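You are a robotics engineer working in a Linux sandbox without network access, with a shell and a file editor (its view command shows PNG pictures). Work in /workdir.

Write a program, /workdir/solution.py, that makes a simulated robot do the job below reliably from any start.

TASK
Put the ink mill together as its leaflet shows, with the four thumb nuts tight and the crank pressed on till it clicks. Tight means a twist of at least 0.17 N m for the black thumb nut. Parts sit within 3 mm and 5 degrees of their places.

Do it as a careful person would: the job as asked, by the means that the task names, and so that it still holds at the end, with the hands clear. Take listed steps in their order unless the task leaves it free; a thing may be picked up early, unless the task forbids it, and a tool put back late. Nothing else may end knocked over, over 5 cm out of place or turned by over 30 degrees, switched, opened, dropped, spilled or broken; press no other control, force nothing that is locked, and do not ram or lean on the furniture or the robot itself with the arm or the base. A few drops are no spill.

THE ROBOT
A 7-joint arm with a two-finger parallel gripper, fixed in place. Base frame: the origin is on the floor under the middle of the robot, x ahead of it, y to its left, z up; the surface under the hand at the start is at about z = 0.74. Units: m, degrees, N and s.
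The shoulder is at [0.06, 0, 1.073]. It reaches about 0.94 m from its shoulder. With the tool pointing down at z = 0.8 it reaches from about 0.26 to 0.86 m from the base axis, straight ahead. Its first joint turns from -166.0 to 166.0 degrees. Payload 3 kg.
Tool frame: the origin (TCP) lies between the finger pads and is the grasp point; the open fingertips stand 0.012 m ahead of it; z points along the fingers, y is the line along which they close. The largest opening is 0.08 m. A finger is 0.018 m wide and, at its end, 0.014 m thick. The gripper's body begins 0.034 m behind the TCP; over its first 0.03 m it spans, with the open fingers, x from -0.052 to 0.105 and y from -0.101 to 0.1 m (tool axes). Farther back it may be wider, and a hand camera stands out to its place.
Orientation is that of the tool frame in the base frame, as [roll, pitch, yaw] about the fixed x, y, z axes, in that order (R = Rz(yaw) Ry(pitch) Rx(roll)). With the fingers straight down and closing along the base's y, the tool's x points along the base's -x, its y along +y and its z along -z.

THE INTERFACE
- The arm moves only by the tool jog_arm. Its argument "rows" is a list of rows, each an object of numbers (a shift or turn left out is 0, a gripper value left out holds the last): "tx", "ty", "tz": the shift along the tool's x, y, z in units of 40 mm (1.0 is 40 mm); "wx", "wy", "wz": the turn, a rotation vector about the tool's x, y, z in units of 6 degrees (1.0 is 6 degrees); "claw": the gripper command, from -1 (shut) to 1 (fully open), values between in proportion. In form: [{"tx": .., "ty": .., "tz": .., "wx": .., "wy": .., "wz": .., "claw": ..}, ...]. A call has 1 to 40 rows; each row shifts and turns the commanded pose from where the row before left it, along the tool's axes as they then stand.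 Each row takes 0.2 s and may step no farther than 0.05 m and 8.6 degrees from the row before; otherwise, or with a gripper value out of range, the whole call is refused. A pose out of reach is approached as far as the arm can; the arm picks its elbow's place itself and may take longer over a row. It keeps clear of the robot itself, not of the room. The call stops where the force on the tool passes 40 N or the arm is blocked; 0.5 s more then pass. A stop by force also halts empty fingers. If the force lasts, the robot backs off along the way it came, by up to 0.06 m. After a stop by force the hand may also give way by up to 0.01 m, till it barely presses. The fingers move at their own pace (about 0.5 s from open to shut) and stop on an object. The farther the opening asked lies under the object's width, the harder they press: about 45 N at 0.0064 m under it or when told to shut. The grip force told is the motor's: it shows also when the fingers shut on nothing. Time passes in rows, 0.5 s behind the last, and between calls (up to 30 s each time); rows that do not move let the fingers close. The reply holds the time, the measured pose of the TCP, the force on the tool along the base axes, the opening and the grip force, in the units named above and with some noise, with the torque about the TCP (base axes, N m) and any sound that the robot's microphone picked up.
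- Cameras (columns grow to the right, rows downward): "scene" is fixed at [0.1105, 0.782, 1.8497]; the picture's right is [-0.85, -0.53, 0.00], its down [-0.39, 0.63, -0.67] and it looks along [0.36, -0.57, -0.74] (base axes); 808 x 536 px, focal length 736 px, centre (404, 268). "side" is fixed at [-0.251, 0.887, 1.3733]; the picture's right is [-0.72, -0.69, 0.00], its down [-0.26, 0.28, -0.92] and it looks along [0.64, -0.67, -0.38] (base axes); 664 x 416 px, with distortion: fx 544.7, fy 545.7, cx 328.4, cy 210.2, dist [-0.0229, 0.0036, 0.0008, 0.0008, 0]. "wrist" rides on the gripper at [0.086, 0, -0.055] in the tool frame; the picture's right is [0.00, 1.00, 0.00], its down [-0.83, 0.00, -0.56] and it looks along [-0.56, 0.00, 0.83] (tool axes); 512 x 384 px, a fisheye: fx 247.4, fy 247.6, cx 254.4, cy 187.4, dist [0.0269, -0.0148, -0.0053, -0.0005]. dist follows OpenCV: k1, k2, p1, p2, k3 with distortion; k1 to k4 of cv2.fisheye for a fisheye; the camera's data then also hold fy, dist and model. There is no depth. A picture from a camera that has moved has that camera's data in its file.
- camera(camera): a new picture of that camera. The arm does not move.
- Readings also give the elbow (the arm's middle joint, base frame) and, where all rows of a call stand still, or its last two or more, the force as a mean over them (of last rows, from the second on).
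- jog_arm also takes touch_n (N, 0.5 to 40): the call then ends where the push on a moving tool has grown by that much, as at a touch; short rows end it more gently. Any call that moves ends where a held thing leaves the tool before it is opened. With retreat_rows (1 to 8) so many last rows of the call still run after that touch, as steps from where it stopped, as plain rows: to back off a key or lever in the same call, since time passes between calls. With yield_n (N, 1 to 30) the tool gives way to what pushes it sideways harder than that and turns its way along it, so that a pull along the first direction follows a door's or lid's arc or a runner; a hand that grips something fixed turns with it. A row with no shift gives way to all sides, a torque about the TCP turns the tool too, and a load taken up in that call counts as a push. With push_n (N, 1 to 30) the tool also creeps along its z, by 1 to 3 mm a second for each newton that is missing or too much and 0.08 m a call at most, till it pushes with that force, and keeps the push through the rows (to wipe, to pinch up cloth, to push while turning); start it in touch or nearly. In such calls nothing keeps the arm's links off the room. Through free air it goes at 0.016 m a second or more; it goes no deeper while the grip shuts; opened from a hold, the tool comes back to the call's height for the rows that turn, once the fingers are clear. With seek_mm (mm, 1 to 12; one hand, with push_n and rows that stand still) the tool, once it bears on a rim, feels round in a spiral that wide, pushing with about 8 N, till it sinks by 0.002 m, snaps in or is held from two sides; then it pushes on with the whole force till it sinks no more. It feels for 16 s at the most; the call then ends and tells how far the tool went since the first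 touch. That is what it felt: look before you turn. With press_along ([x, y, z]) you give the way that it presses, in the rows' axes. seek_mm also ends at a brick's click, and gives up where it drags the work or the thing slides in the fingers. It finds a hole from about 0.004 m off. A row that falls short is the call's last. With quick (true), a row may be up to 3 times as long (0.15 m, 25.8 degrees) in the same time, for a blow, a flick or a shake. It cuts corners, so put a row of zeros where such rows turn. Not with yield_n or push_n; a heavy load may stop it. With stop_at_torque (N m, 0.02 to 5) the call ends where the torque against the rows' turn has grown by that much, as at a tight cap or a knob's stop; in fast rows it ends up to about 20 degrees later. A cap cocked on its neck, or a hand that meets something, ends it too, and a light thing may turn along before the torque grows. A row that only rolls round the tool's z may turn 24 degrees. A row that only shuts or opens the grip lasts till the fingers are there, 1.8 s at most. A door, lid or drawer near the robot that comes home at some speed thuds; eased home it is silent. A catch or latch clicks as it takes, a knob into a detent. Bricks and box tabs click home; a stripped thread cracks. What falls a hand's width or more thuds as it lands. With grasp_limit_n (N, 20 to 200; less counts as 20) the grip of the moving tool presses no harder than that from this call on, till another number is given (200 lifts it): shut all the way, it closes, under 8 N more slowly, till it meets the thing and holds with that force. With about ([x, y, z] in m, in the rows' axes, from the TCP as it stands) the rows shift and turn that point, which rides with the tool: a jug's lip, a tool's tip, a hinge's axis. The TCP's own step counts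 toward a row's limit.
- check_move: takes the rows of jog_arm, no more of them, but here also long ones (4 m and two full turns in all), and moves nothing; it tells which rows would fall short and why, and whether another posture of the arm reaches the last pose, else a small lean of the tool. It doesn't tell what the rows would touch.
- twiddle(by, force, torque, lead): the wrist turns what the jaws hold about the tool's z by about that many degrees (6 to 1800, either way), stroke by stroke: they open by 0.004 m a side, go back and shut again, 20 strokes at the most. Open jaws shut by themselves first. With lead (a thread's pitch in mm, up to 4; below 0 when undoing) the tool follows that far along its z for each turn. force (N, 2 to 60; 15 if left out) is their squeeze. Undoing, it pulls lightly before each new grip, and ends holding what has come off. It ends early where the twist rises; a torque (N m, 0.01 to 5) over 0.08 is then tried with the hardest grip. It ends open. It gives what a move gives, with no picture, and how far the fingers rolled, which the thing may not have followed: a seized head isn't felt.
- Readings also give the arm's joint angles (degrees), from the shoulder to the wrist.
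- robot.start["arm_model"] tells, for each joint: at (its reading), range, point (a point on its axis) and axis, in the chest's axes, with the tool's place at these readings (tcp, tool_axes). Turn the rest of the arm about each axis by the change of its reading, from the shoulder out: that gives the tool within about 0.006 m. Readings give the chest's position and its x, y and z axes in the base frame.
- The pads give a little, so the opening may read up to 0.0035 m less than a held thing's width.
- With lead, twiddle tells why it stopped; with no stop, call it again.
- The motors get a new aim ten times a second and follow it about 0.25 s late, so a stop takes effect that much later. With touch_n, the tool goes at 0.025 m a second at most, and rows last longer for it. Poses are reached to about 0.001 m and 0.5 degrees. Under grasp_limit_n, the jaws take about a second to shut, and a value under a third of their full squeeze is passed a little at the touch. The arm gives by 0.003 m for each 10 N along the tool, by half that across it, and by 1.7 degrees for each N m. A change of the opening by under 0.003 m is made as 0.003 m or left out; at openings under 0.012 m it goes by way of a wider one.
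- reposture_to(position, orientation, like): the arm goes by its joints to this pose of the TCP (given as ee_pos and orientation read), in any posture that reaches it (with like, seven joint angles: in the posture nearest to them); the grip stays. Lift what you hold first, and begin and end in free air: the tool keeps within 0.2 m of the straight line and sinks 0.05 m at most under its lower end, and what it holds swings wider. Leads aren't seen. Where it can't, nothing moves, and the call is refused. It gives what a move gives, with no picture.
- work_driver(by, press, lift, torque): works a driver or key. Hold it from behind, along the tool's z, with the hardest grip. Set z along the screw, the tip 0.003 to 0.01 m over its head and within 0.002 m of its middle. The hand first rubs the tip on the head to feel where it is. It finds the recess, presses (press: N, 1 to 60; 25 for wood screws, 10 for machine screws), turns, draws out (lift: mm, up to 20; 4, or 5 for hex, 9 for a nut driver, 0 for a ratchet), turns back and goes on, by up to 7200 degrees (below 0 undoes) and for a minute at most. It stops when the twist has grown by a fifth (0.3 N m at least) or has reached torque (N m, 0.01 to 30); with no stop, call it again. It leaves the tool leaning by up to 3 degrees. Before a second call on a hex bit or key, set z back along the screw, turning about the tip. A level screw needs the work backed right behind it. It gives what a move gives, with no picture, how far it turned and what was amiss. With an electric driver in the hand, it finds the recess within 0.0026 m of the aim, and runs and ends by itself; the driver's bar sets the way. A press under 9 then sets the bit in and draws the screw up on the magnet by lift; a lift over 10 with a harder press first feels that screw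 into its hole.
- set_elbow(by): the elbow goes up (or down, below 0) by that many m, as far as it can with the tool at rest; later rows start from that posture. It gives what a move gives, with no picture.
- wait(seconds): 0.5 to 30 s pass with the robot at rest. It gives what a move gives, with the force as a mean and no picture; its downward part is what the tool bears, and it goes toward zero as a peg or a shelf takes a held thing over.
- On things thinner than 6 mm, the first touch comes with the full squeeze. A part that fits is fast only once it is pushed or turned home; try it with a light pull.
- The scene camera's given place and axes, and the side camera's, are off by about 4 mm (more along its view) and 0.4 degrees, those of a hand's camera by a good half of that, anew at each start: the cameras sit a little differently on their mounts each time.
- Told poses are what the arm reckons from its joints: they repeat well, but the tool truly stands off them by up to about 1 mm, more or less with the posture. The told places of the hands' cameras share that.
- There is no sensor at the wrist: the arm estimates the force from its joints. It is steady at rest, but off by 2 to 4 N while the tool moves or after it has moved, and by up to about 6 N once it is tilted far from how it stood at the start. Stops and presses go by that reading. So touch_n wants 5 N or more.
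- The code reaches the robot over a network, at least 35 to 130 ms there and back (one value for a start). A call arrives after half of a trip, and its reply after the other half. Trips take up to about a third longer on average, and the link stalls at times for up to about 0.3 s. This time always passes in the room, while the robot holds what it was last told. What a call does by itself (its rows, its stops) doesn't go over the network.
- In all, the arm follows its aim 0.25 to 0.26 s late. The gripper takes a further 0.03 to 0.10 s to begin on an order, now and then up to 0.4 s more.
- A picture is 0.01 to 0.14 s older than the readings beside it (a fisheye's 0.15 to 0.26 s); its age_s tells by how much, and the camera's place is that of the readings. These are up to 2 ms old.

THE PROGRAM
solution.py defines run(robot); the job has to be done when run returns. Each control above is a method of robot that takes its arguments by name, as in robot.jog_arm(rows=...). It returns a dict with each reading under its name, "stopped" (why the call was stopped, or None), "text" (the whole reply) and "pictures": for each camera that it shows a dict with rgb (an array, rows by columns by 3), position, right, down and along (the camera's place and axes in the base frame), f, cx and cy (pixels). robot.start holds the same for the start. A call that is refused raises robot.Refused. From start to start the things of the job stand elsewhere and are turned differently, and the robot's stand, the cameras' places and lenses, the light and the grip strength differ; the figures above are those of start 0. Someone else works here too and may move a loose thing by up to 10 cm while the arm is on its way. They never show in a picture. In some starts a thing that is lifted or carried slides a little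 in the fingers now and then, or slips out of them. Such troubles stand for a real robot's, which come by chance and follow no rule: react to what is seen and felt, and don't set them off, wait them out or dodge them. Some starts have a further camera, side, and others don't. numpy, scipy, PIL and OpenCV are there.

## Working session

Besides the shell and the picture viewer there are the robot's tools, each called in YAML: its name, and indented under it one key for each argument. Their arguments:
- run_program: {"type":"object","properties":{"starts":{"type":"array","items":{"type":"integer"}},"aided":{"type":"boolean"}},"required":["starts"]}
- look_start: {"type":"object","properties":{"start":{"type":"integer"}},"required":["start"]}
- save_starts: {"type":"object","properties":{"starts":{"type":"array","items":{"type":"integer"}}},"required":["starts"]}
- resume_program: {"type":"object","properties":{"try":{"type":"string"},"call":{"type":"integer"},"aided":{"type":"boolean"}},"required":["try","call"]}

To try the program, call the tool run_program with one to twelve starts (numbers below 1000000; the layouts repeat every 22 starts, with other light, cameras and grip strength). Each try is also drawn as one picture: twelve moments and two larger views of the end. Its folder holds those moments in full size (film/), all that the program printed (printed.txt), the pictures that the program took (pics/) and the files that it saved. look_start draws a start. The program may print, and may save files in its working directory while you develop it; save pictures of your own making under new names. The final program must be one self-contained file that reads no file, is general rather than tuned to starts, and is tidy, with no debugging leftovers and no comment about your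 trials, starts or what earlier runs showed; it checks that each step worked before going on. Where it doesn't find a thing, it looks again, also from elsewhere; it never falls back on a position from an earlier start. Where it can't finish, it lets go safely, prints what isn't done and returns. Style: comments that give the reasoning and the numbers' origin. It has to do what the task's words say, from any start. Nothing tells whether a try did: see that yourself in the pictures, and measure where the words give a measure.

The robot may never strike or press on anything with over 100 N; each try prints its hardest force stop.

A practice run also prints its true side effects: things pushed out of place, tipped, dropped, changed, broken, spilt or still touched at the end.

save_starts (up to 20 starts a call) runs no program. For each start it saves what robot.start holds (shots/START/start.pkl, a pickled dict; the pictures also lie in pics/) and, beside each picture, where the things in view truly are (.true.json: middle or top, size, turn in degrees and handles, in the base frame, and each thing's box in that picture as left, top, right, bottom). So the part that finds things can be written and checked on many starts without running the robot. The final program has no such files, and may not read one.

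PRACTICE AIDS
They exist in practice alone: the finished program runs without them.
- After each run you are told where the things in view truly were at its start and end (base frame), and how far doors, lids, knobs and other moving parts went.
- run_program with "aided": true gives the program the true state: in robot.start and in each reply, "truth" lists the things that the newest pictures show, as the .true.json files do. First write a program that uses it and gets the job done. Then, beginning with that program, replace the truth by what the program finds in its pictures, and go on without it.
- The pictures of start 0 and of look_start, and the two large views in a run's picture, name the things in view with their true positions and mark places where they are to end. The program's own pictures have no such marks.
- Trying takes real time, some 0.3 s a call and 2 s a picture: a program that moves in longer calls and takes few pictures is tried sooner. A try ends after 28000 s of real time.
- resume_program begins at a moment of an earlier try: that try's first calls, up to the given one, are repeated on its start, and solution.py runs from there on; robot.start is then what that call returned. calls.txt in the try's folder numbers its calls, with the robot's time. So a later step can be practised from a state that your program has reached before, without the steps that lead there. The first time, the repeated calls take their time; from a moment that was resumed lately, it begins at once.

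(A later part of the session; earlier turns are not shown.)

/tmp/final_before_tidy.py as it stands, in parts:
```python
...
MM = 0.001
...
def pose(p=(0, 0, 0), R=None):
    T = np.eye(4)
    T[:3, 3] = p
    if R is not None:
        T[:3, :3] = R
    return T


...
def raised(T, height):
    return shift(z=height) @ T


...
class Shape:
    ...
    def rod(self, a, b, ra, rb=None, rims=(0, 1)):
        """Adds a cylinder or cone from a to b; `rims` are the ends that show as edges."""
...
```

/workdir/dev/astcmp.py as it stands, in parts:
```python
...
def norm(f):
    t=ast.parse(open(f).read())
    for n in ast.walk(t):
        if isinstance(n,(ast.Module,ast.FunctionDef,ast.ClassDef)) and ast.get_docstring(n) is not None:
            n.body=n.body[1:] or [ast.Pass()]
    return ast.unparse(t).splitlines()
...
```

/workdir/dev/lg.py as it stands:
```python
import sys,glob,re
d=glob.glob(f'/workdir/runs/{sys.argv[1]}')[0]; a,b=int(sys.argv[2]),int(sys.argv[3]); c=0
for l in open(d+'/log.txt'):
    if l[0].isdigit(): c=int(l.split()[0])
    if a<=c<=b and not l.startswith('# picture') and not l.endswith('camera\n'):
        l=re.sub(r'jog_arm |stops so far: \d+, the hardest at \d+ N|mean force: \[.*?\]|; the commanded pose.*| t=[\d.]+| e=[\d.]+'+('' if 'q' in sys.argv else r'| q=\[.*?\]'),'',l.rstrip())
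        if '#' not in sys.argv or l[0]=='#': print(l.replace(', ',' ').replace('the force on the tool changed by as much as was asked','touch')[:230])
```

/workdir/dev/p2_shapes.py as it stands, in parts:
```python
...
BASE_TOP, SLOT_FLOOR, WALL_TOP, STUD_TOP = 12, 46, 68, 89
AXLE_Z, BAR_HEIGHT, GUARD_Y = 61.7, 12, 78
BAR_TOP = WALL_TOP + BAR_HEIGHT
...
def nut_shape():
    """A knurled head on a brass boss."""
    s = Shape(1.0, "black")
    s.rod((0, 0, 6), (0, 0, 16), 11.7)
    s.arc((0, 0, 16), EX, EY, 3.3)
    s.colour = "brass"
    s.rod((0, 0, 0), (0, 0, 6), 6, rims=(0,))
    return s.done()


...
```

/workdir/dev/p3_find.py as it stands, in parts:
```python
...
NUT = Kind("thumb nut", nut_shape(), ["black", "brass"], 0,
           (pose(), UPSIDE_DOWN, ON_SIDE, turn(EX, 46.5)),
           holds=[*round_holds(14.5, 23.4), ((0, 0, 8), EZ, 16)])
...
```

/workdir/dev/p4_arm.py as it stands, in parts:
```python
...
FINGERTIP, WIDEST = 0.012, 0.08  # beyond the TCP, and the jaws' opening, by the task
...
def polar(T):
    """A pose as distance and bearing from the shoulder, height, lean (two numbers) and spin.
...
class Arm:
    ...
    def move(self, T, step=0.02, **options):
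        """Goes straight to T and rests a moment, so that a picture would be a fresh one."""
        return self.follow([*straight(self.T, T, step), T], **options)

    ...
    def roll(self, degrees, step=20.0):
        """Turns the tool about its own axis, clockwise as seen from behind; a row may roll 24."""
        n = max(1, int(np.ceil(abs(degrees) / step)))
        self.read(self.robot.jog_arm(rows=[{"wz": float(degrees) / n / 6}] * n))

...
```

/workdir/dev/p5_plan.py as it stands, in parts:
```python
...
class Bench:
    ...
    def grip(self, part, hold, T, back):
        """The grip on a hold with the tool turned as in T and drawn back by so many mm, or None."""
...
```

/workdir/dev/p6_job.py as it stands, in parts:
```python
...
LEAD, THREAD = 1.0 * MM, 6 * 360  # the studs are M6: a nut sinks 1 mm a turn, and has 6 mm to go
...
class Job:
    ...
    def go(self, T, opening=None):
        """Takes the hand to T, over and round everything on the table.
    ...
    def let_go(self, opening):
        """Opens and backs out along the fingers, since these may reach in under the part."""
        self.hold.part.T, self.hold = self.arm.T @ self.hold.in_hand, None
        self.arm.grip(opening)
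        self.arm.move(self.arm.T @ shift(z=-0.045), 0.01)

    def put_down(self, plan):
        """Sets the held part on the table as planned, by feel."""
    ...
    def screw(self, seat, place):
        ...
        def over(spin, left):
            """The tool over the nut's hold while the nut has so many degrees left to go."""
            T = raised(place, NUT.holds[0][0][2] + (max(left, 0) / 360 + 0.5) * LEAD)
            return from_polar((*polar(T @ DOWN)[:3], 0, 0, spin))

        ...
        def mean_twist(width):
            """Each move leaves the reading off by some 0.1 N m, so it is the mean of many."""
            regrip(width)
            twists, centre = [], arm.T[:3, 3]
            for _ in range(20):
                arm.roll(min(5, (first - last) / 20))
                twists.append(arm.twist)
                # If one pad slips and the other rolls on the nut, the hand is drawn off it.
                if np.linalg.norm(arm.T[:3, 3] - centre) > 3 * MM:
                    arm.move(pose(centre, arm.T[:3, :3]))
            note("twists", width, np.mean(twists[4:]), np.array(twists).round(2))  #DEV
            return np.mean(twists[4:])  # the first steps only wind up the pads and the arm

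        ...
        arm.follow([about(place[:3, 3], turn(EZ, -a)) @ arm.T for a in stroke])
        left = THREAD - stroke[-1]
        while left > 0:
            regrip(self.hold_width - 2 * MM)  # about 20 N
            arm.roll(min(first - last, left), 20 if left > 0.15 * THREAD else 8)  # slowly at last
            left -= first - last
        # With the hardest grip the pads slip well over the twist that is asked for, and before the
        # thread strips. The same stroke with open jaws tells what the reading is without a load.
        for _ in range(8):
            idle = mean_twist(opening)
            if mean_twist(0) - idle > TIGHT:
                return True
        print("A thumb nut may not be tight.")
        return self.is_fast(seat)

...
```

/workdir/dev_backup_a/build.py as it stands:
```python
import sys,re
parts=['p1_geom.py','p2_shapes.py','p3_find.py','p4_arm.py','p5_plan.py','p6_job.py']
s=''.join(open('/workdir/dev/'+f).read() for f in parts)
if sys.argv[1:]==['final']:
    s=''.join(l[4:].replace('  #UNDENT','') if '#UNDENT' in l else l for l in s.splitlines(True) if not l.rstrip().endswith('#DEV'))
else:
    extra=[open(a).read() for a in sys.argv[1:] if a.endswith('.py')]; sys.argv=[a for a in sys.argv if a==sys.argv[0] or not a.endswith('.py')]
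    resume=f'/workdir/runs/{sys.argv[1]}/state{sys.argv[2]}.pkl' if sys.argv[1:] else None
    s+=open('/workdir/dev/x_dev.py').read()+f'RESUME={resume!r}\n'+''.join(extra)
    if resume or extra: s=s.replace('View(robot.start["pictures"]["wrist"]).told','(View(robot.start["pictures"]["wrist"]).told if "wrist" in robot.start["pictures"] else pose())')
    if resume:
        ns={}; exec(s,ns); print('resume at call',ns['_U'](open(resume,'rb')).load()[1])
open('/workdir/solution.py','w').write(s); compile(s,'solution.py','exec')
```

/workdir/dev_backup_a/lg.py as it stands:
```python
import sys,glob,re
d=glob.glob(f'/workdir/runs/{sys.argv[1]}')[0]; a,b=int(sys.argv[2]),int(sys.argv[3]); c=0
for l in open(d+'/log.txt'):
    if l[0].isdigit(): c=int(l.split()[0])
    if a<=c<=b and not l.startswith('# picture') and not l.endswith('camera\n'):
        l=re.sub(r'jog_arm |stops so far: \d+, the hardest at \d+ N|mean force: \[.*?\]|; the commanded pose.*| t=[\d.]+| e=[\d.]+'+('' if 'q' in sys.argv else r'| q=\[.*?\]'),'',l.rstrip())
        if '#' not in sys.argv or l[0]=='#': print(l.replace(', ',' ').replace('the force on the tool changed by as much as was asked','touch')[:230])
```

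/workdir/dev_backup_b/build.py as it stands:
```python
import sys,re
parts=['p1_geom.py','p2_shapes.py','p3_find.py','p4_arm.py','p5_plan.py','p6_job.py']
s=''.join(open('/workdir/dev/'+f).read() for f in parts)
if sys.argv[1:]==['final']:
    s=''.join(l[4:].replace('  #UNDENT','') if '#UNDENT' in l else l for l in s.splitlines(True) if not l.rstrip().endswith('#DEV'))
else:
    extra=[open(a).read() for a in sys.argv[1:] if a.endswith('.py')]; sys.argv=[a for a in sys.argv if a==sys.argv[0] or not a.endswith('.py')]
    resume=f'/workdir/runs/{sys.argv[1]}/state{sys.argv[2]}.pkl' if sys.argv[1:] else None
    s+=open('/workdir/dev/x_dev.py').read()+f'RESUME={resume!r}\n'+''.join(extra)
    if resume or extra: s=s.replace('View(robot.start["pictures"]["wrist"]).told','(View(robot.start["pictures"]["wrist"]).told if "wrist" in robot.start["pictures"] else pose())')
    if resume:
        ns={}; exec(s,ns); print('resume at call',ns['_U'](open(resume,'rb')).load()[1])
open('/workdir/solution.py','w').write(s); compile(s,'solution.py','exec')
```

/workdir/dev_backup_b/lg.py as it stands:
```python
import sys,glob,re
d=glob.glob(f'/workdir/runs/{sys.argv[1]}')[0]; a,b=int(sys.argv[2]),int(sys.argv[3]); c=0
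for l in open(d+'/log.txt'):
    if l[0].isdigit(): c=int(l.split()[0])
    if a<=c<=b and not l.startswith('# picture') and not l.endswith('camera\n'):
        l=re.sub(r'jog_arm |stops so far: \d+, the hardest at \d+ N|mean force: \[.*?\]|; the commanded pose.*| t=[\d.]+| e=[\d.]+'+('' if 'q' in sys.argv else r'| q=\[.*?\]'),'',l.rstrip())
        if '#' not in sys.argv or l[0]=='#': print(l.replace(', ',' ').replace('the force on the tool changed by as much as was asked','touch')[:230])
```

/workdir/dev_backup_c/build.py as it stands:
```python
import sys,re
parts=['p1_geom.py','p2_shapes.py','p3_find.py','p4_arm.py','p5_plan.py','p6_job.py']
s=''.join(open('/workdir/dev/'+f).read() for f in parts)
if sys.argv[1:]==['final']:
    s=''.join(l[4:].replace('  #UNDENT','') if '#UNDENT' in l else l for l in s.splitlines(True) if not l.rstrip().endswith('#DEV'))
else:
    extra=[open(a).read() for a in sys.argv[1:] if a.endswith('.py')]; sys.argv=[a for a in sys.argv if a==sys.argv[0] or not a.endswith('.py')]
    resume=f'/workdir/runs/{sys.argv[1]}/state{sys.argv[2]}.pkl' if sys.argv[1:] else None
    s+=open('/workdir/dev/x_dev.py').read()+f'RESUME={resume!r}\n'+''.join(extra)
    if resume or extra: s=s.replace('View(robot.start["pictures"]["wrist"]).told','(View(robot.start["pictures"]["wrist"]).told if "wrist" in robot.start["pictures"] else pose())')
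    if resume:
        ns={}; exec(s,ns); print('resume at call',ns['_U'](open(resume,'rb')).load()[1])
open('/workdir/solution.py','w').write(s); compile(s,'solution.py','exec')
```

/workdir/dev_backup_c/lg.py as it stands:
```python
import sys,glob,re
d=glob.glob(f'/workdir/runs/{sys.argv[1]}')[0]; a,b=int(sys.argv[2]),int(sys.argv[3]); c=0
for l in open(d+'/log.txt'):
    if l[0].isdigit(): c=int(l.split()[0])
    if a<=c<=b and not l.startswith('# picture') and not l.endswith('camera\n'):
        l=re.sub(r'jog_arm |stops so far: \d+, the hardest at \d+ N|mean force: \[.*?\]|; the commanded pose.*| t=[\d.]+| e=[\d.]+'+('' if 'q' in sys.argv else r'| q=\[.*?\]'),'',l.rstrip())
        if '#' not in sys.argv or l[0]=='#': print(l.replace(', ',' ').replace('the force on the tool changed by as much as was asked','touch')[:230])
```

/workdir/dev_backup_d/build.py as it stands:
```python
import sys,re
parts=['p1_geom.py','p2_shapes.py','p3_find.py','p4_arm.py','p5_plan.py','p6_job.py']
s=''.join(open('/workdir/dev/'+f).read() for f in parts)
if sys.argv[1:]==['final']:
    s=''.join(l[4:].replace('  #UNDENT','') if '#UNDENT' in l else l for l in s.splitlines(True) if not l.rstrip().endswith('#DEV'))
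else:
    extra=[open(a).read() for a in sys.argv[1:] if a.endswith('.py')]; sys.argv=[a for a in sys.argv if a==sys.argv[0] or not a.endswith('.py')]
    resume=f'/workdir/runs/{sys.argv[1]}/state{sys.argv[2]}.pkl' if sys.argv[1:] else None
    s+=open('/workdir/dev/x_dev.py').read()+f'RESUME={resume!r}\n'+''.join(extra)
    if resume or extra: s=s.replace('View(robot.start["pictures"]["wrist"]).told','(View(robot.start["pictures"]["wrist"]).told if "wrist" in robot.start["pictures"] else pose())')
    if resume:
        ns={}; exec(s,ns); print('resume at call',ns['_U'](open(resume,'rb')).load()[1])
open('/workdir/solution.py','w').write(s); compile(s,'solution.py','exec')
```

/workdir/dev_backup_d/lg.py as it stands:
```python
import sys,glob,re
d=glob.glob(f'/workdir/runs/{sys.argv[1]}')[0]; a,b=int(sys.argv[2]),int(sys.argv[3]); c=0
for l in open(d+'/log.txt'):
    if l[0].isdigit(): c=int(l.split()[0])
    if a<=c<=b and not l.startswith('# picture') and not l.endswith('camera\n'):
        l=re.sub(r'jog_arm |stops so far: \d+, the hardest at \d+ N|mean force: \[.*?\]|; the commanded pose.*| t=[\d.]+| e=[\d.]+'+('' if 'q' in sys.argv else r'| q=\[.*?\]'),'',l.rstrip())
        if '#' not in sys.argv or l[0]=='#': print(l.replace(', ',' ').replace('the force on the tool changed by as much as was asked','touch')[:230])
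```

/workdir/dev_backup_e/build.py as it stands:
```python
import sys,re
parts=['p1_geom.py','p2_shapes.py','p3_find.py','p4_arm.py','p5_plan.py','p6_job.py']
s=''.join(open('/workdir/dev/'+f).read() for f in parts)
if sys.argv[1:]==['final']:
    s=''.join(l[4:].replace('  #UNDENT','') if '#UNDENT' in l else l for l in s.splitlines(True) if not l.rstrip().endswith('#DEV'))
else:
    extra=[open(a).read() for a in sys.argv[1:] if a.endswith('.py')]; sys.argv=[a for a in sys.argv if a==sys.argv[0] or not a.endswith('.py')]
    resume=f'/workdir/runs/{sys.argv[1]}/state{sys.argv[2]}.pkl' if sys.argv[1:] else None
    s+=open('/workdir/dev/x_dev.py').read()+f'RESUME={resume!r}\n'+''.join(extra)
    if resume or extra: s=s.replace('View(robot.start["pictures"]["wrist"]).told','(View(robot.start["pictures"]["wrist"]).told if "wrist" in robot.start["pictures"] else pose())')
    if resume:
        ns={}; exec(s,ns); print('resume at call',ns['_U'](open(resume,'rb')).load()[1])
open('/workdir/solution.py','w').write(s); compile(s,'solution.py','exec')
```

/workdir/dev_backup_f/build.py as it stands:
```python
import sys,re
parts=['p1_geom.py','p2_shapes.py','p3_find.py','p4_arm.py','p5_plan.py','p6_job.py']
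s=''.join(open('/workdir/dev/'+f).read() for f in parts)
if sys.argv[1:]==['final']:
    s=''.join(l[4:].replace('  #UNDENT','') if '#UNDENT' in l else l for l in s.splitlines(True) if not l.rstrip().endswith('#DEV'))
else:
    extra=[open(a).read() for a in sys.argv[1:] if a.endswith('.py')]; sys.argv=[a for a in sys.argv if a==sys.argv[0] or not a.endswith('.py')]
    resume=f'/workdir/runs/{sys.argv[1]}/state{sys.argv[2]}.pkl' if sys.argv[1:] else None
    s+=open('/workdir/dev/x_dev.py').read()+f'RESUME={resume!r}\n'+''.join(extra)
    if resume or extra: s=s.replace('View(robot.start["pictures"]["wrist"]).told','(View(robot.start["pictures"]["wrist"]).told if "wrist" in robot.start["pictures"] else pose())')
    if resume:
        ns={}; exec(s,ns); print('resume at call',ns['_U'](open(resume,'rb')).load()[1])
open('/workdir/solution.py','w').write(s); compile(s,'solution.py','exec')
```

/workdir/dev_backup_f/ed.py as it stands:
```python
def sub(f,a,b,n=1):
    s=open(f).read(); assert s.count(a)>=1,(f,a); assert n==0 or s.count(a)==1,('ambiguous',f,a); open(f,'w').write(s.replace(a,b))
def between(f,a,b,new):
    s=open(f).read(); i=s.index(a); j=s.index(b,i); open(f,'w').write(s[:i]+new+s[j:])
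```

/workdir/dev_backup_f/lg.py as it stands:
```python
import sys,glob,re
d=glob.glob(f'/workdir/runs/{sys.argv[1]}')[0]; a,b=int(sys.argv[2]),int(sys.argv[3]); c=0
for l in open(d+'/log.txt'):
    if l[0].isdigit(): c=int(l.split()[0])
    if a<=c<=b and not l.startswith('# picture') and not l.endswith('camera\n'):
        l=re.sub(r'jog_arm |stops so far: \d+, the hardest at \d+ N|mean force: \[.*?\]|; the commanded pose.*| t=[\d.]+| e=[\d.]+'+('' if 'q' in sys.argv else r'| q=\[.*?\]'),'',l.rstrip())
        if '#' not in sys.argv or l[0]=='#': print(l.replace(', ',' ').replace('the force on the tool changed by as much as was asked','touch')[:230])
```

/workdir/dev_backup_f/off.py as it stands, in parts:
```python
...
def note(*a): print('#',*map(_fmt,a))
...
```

```bash
cd /workdir/dev && cp -r /workdir/dev /workdir/dev_backup_g && python - <<'E'
from ed import *
f='p6_job.py'
sub(f,'''            """The tool over the nut's hold while the nut has so many degrees left to go."""
            T = raised(place, NUT.holds[0][0][2] + (max(left, 0) / 360 + 0.5) * LEAD)
''','''            """The tool over the nut while that has so many degrees left to go."""
            # The fingertips end at the head's lower rim, so that they sweep well over the bar.
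            T = raised(place, NUT_BOSS * MM + FINGERTIP + max(left, 0) / 360 * LEAD)
''')
sub(f,'''            arm.grip(opening)
            arm.roll(polar(arm.T)[5] - first)
            arm.move(over(first, left - (first - last) / 2), 0.005)
''','''            midway = left - (first - last) / 2
            arm.grip(opening)
            arm.move(over(polar(arm.T)[5], midway), 0.005)  # the open jaws turn round its middle
            arm.roll(polar(arm.T)[5] - first)
            arm.move(over(first, midway), 0.005)
''')
sub(f,'''                # If one pad slips and the other rolls on the nut, the hand is drawn off it.
                if np.linalg.norm(arm.T[:3, 3] - centre) > 3 * MM:
                    arm.move(pose(centre, arm.T[:3, :3]))
''','''                if np.linalg.norm(arm.T[:3, 3] - centre) > 4 * MM:
                    note("DRAWN ASIDE")  #DEV
                    return np.nan  # a finger has caught on something: this isn't the nut's twist
''')
sub(f,'''        for _ in range(8):
            idle''','''        for _ in range(12):
            idle''')
f='p2_shapes.py'
sub(f,"AXLE_Z, BAR_HEIGHT, GUARD_Y = 61.7, 12, 78","AXLE_Z, BAR_HEIGHT, GUARD_Y, NUT_BOSS = 61.7, 12, 78, 6")
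sub(f,"s.rod((0, 0, 6), (0, 0, 16), 11.7)","s.rod((0, 0, NUT_BOSS), (0, 0, 16), 11.7)")
sub(f,"s.rod((0, 0, 0), (0, 0, 6), 6, rims=(0,))","s.rod((0, 0, 0), (0, 0, NUT_BOSS), 6, rims=(0,))")
E
python build.py 032_start98 12
```

```text
resume at call 248
```

resume_program:
  try: "032_start98"
  call: 248

```text
start 98: the program ran to its end; ended at 1289 s after 546 calls; force stops 0; side effects: none; picture: runs/035_start98/film.png
truly, at the start (base frame, m): blue catch dish middle [0.381, 0.287, 0.748], turned -178.0 degrees; brass bearing block middle [0.517, 0.361, 0.751], turned 105.0 degrees; brass bearing block middle [0.31, 0.836, 0.751], turned -62.0 degrees; brass bearing block middle [0.264, 0.553, 0.751], turned -25.0 degrees; brass bearing block middle [0.32, 0.495, 0.751], turned 125.0 degrees; brass bearing block middle [0.292, 0.372, 0.751], turned -58.0 degrees; brass bearing block middle [0.162, 0.711, 0.751], turned -58.0 degrees; white roller middle [0.62, 0.391, 0.764], turned -124.0 degrees; white roller middle [0.691, 0.493, 0.764], turned -124.0 degrees; grey drive roller middle [0.66, 0.435, 0.764], turned 55.0 degrees; cap bar middle [0.294, 0.642, 0.751], turned -46.0 degrees; cap bar middle [0.12, 0.802, 0.751], turned 150.0 degrees; copper hopper middle [0.489, 0.697, 0.758], turned -44.0 degrees; red gear guard middle [0.83, 0.411, 0.777], turned -24.0 degrees; black thumb nut middle [0.18, 0.647, 0.748], turned 26.0 degrees; black thumb nut middle [0.348, 0.744, 0.748], turned -131.0 degrees
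truly, at the end (base frame, m): blue catch dish middle [0.46, 0.503, 0.76], turned -46.0 degrees; brass bearing block middle [0.447, 0.566, 0.797], turned 135.0 degrees; brass bearing block middle [0.421, 0.54, 0.797], turned 135.0 degrees; brass bearing block middle [0.524, 0.49, 0.797], turned 135.0 degrees; brass bearing block middle [0.473, 0.593, 0.797], turned -45.0 degrees; brass bearing block middle [0.55, 0.516, 0.797], turned 135.0 degrees; brass bearing block middle [0.498, 0.464, 0.797], turned 135.0 degrees; white roller middle [0.506, 0.56, 0.802], turned -135.0 degrees; white roller middle [0.454, 0.506, 0.802], turned -135.0 degrees; grey drive roller middle [0.485, 0.528, 0.802], turned -135.0 degrees; cap bar middle [0.524, 0.49, 0.819], turned -45.0 degrees; cap bar middle [0.447, 0.566, 0.819], turned 135.0 degrees; copper hopper middle [0.499, 0.541, 0.839], turned -45.0 degrees; red gear guard middle [0.43, 0.583, 0.79], turned -45.0 degrees; black thumb nut middle [0.477, 0.443, 0.829], turned -145.0 degrees; black thumb nut middle [0.401, 0.52, 0.829], turned -153.0 degrees
```

```bash
cd /workdir/dev && python lg.py 035_start98 0 900 '#' | grep -v "in hand\|or slid\|close look\|gripped\|frame" | cut -c1-170; grep -c "stopped" ../runs/035_start98/log.txt; grep "stopped" ../runs/035_start98/log.txt | grep -v "as was asked" | cut -c1-250
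```

```text
# ======== step 12 call 248 cpu 0.549
# take 0.346 True 0.0234 0.037 [0.658 79.4 0.754 0 -0 101] skew 7.23e-19 [2.68e-09 -2.17e-10 14.5]
# felt 7.31 [-0.1 -0.7 -7.3 | -0.1 -0.1 -0.1] [2.4 -2.1 -0.6]
# twists 0.0294 -0.0782 [0.15 -0.17 0.02 -0.17 0.05 -0.19 -0.06 -0.09 -0.04 -0.11 -0.04 -0.19 -0.12 -0.11 -0.15 0 -0.08 -0.05 -0.01 -0.06]
# twists 0 0.16 [0.01 0.1 0.04 0.01 0.03 0.13 0.12 0.22 0.19 0.31 0.24 0.15 0.16 -0.05 0.03 0.32 0.29 0.19 0.18 0.04]
# seated 0.898 0.474 (0.973 1) [0.1 1.0 0.5 | 0.9 -0.2 0.0]
# ======== step 13 call 363 cpu 3.84
# take 0.346 True 0.0234 0.037 [0.774 73.3 0.754 0 -0 -13.4] skew 2.33e-16 [-8.3e-10 -4.05e-10 14.5]
# felt 7.09 [0.3 0.1 -7.1 | 0.3 0.2 0.2] [0.6 -3.6 -1.8]
# twists 0.0294 -0.121 [-0.11 -0 -0.1 -0.1 -0.09 -0.09 -0.13 -0.13 -0.07 -0.04 -0.1 -0.1 0.04 -0.13 -0.16 -0.24 -0.12 -0.12 -0.14 -0.29]
# twists 0 0.118 [-0.09 -0.07 -0.06 0.02 0.14 0.03 0.19 0.25 0.28 0.13 0.02 0.03 -0.05 0.18 0.31 0.22 0 -0 0.09 0.08]
# seated 0.955 0.312 (0.964 1) [1.0 -0.7 0.3 | -0.2 -1.0 0.0]
# ======== step 14 call 486 cpu 6.92
# take 0.846 True 0.0234 0.037 [0.763 63.3 0.755 0 -0 -93.3] skew 1.18e-15 [-9.42e-10 1.22e-10 14.5]
# felt 6.76 [-0.2 -0.1 -6.8 | 0.1 -0.0 -0.3] [0.3 -2.8 -1.8]
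# twists 0.0294 -0.0909 [-0.04 -0.2 -0.12 -0.02 -0.18 -0.03 -0.06 -0.24 -0.03 -0.16 -0.17 -0.05 -0.02 -0.07 -0.05 -0.13 -0.12 -0.04 -0.06 -0.04]
# twists 0 0.102 [-0.11 -0.06 0.01 0.08 0 0.11 0.1 0.15 0.17 0.21 0.19 0.03 0.12 0 0.23 0.2 0.11 -0.03 0.07 -0.02]
# seated 0.967 -0.81 (0.959 1) [-0.3 -0.5 -0.8 | -0.5 0.6 -0.0]
# ======== step 15 call 601 cpu 9.89
# take 1.39 True 0.0234 0.039 [0.795 68.9 0.759 6.22 -5.03 -38.9] skew 8 [-4.41e-10 1.11e-13 18.7]
# felt 10.8 [0.4 -0.5 -10.8 | -0.0 0.4 -0.0] [-2.1 -3.8 -4.2]
# sought 7.87 [0.8 0.4 -7.9 | 0.4 -0.3 0.3] [-3.1 -7.6 6.6]
# twists 0.0294 -0.0833 [-0.17 -0.12 -0.03 -0.13 -0.15 -0.09 -0.05 -0.12 -0.11 -0.11 -0.15 -0.09 -0 -0.08 -0.03 -0.1 -0.03 0.03 -0.15 -0.1]
# twists 0 0.0921 [0.05 0.2 0.13 -0.03 0.12 0.12 0.2 0.18 0.04 0.11 0.02 -0.12 0.34 0.18 0.08 0.15 -0.1 -0.08 0.05 0.17]
# seated 0.948 0.719 (0.991 1) [0.7 -0.2 0.7 | -0.5 -0.4 -0.0]
# ======== step 16 call 723 cpu 14.9
# take 1.16 True 0.044 0.058 [0.818 58.3 0.774 -2.1 -9.78 168] skew 1.06e-15 [-5.97 1.51e-08 33.9]
# felt 0.141 [0.3 -0.3 -0.1 | 0.0 0.1 -0.1] [0 -4.8 0.3]
# seated 0.927 1.52 (0.866 0.993) [0.2 -0.4 1.5 | 0.1 -0.0 0.2]
# ======== step 17 call 738 cpu 16.1
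# elbow 0.0477
# identify ((0.787 0) (0.488 0) (0.676 1.04))
# studied guard 0.787 0 [-3.2e-11 -9.24e-10 1]
# survey 4.73 0
# take 4.73 True 0.0158 0.037 [0.873 28 0.815 -0.988 -25.4 34.9] skew 16 [25.7 2.22e-13 70.5]
# felt 0.661 [-4.5 -0.0 -9.7 | -0.0 0.1 -0.0] [1.7 -3.5 -1.5]
# seated 0.994 -0.999 (0.975 1) [0.2 -0.7 -1.0 | 0.1 -0.2 -0.0]
# ======== step 18 call 769 cpu 28.1
# take 0.301 True 0.0178 0.032 [0.576 26.1 0.754 0 -0 165] skew 8.54e-07 [-17 0 7.5]
# felt 7.37 [7.4 -0.8 0.7 | -0.4 0.0 -0.2] [-1 -4.5 -2.5]
# seated 0.579 -0.862 (0.929 1) [-0.1 0.9 0.9 | 0.7 90.7 -2.1]
# seated 0.6 -0.915 (0.845 1) [-0.7 0.9 0.4 | -0.4 91.6 -1.0]
6
785 jog_arm ((rows 5) (push_n 30) (press_along (-1 -0.0135 0.00512)) (seek_mm 3)) t=1270.5 p=[0.5436, 0.4706, 0.8071] F=[0.5, -5.6, -1.6] M=[0.61, -0.24, -0.18] w=0.0173 g=30.6 e=0.01 q=[48, 42, -4, 97, 4, 40, -93] mean force: [4.96, -10.9, -2.23] / 
```

```bash
cd /workdir/dev && python build.py final && awk 'length>100' ../solution.py | head; python build.py
```

```text
(no output)
```

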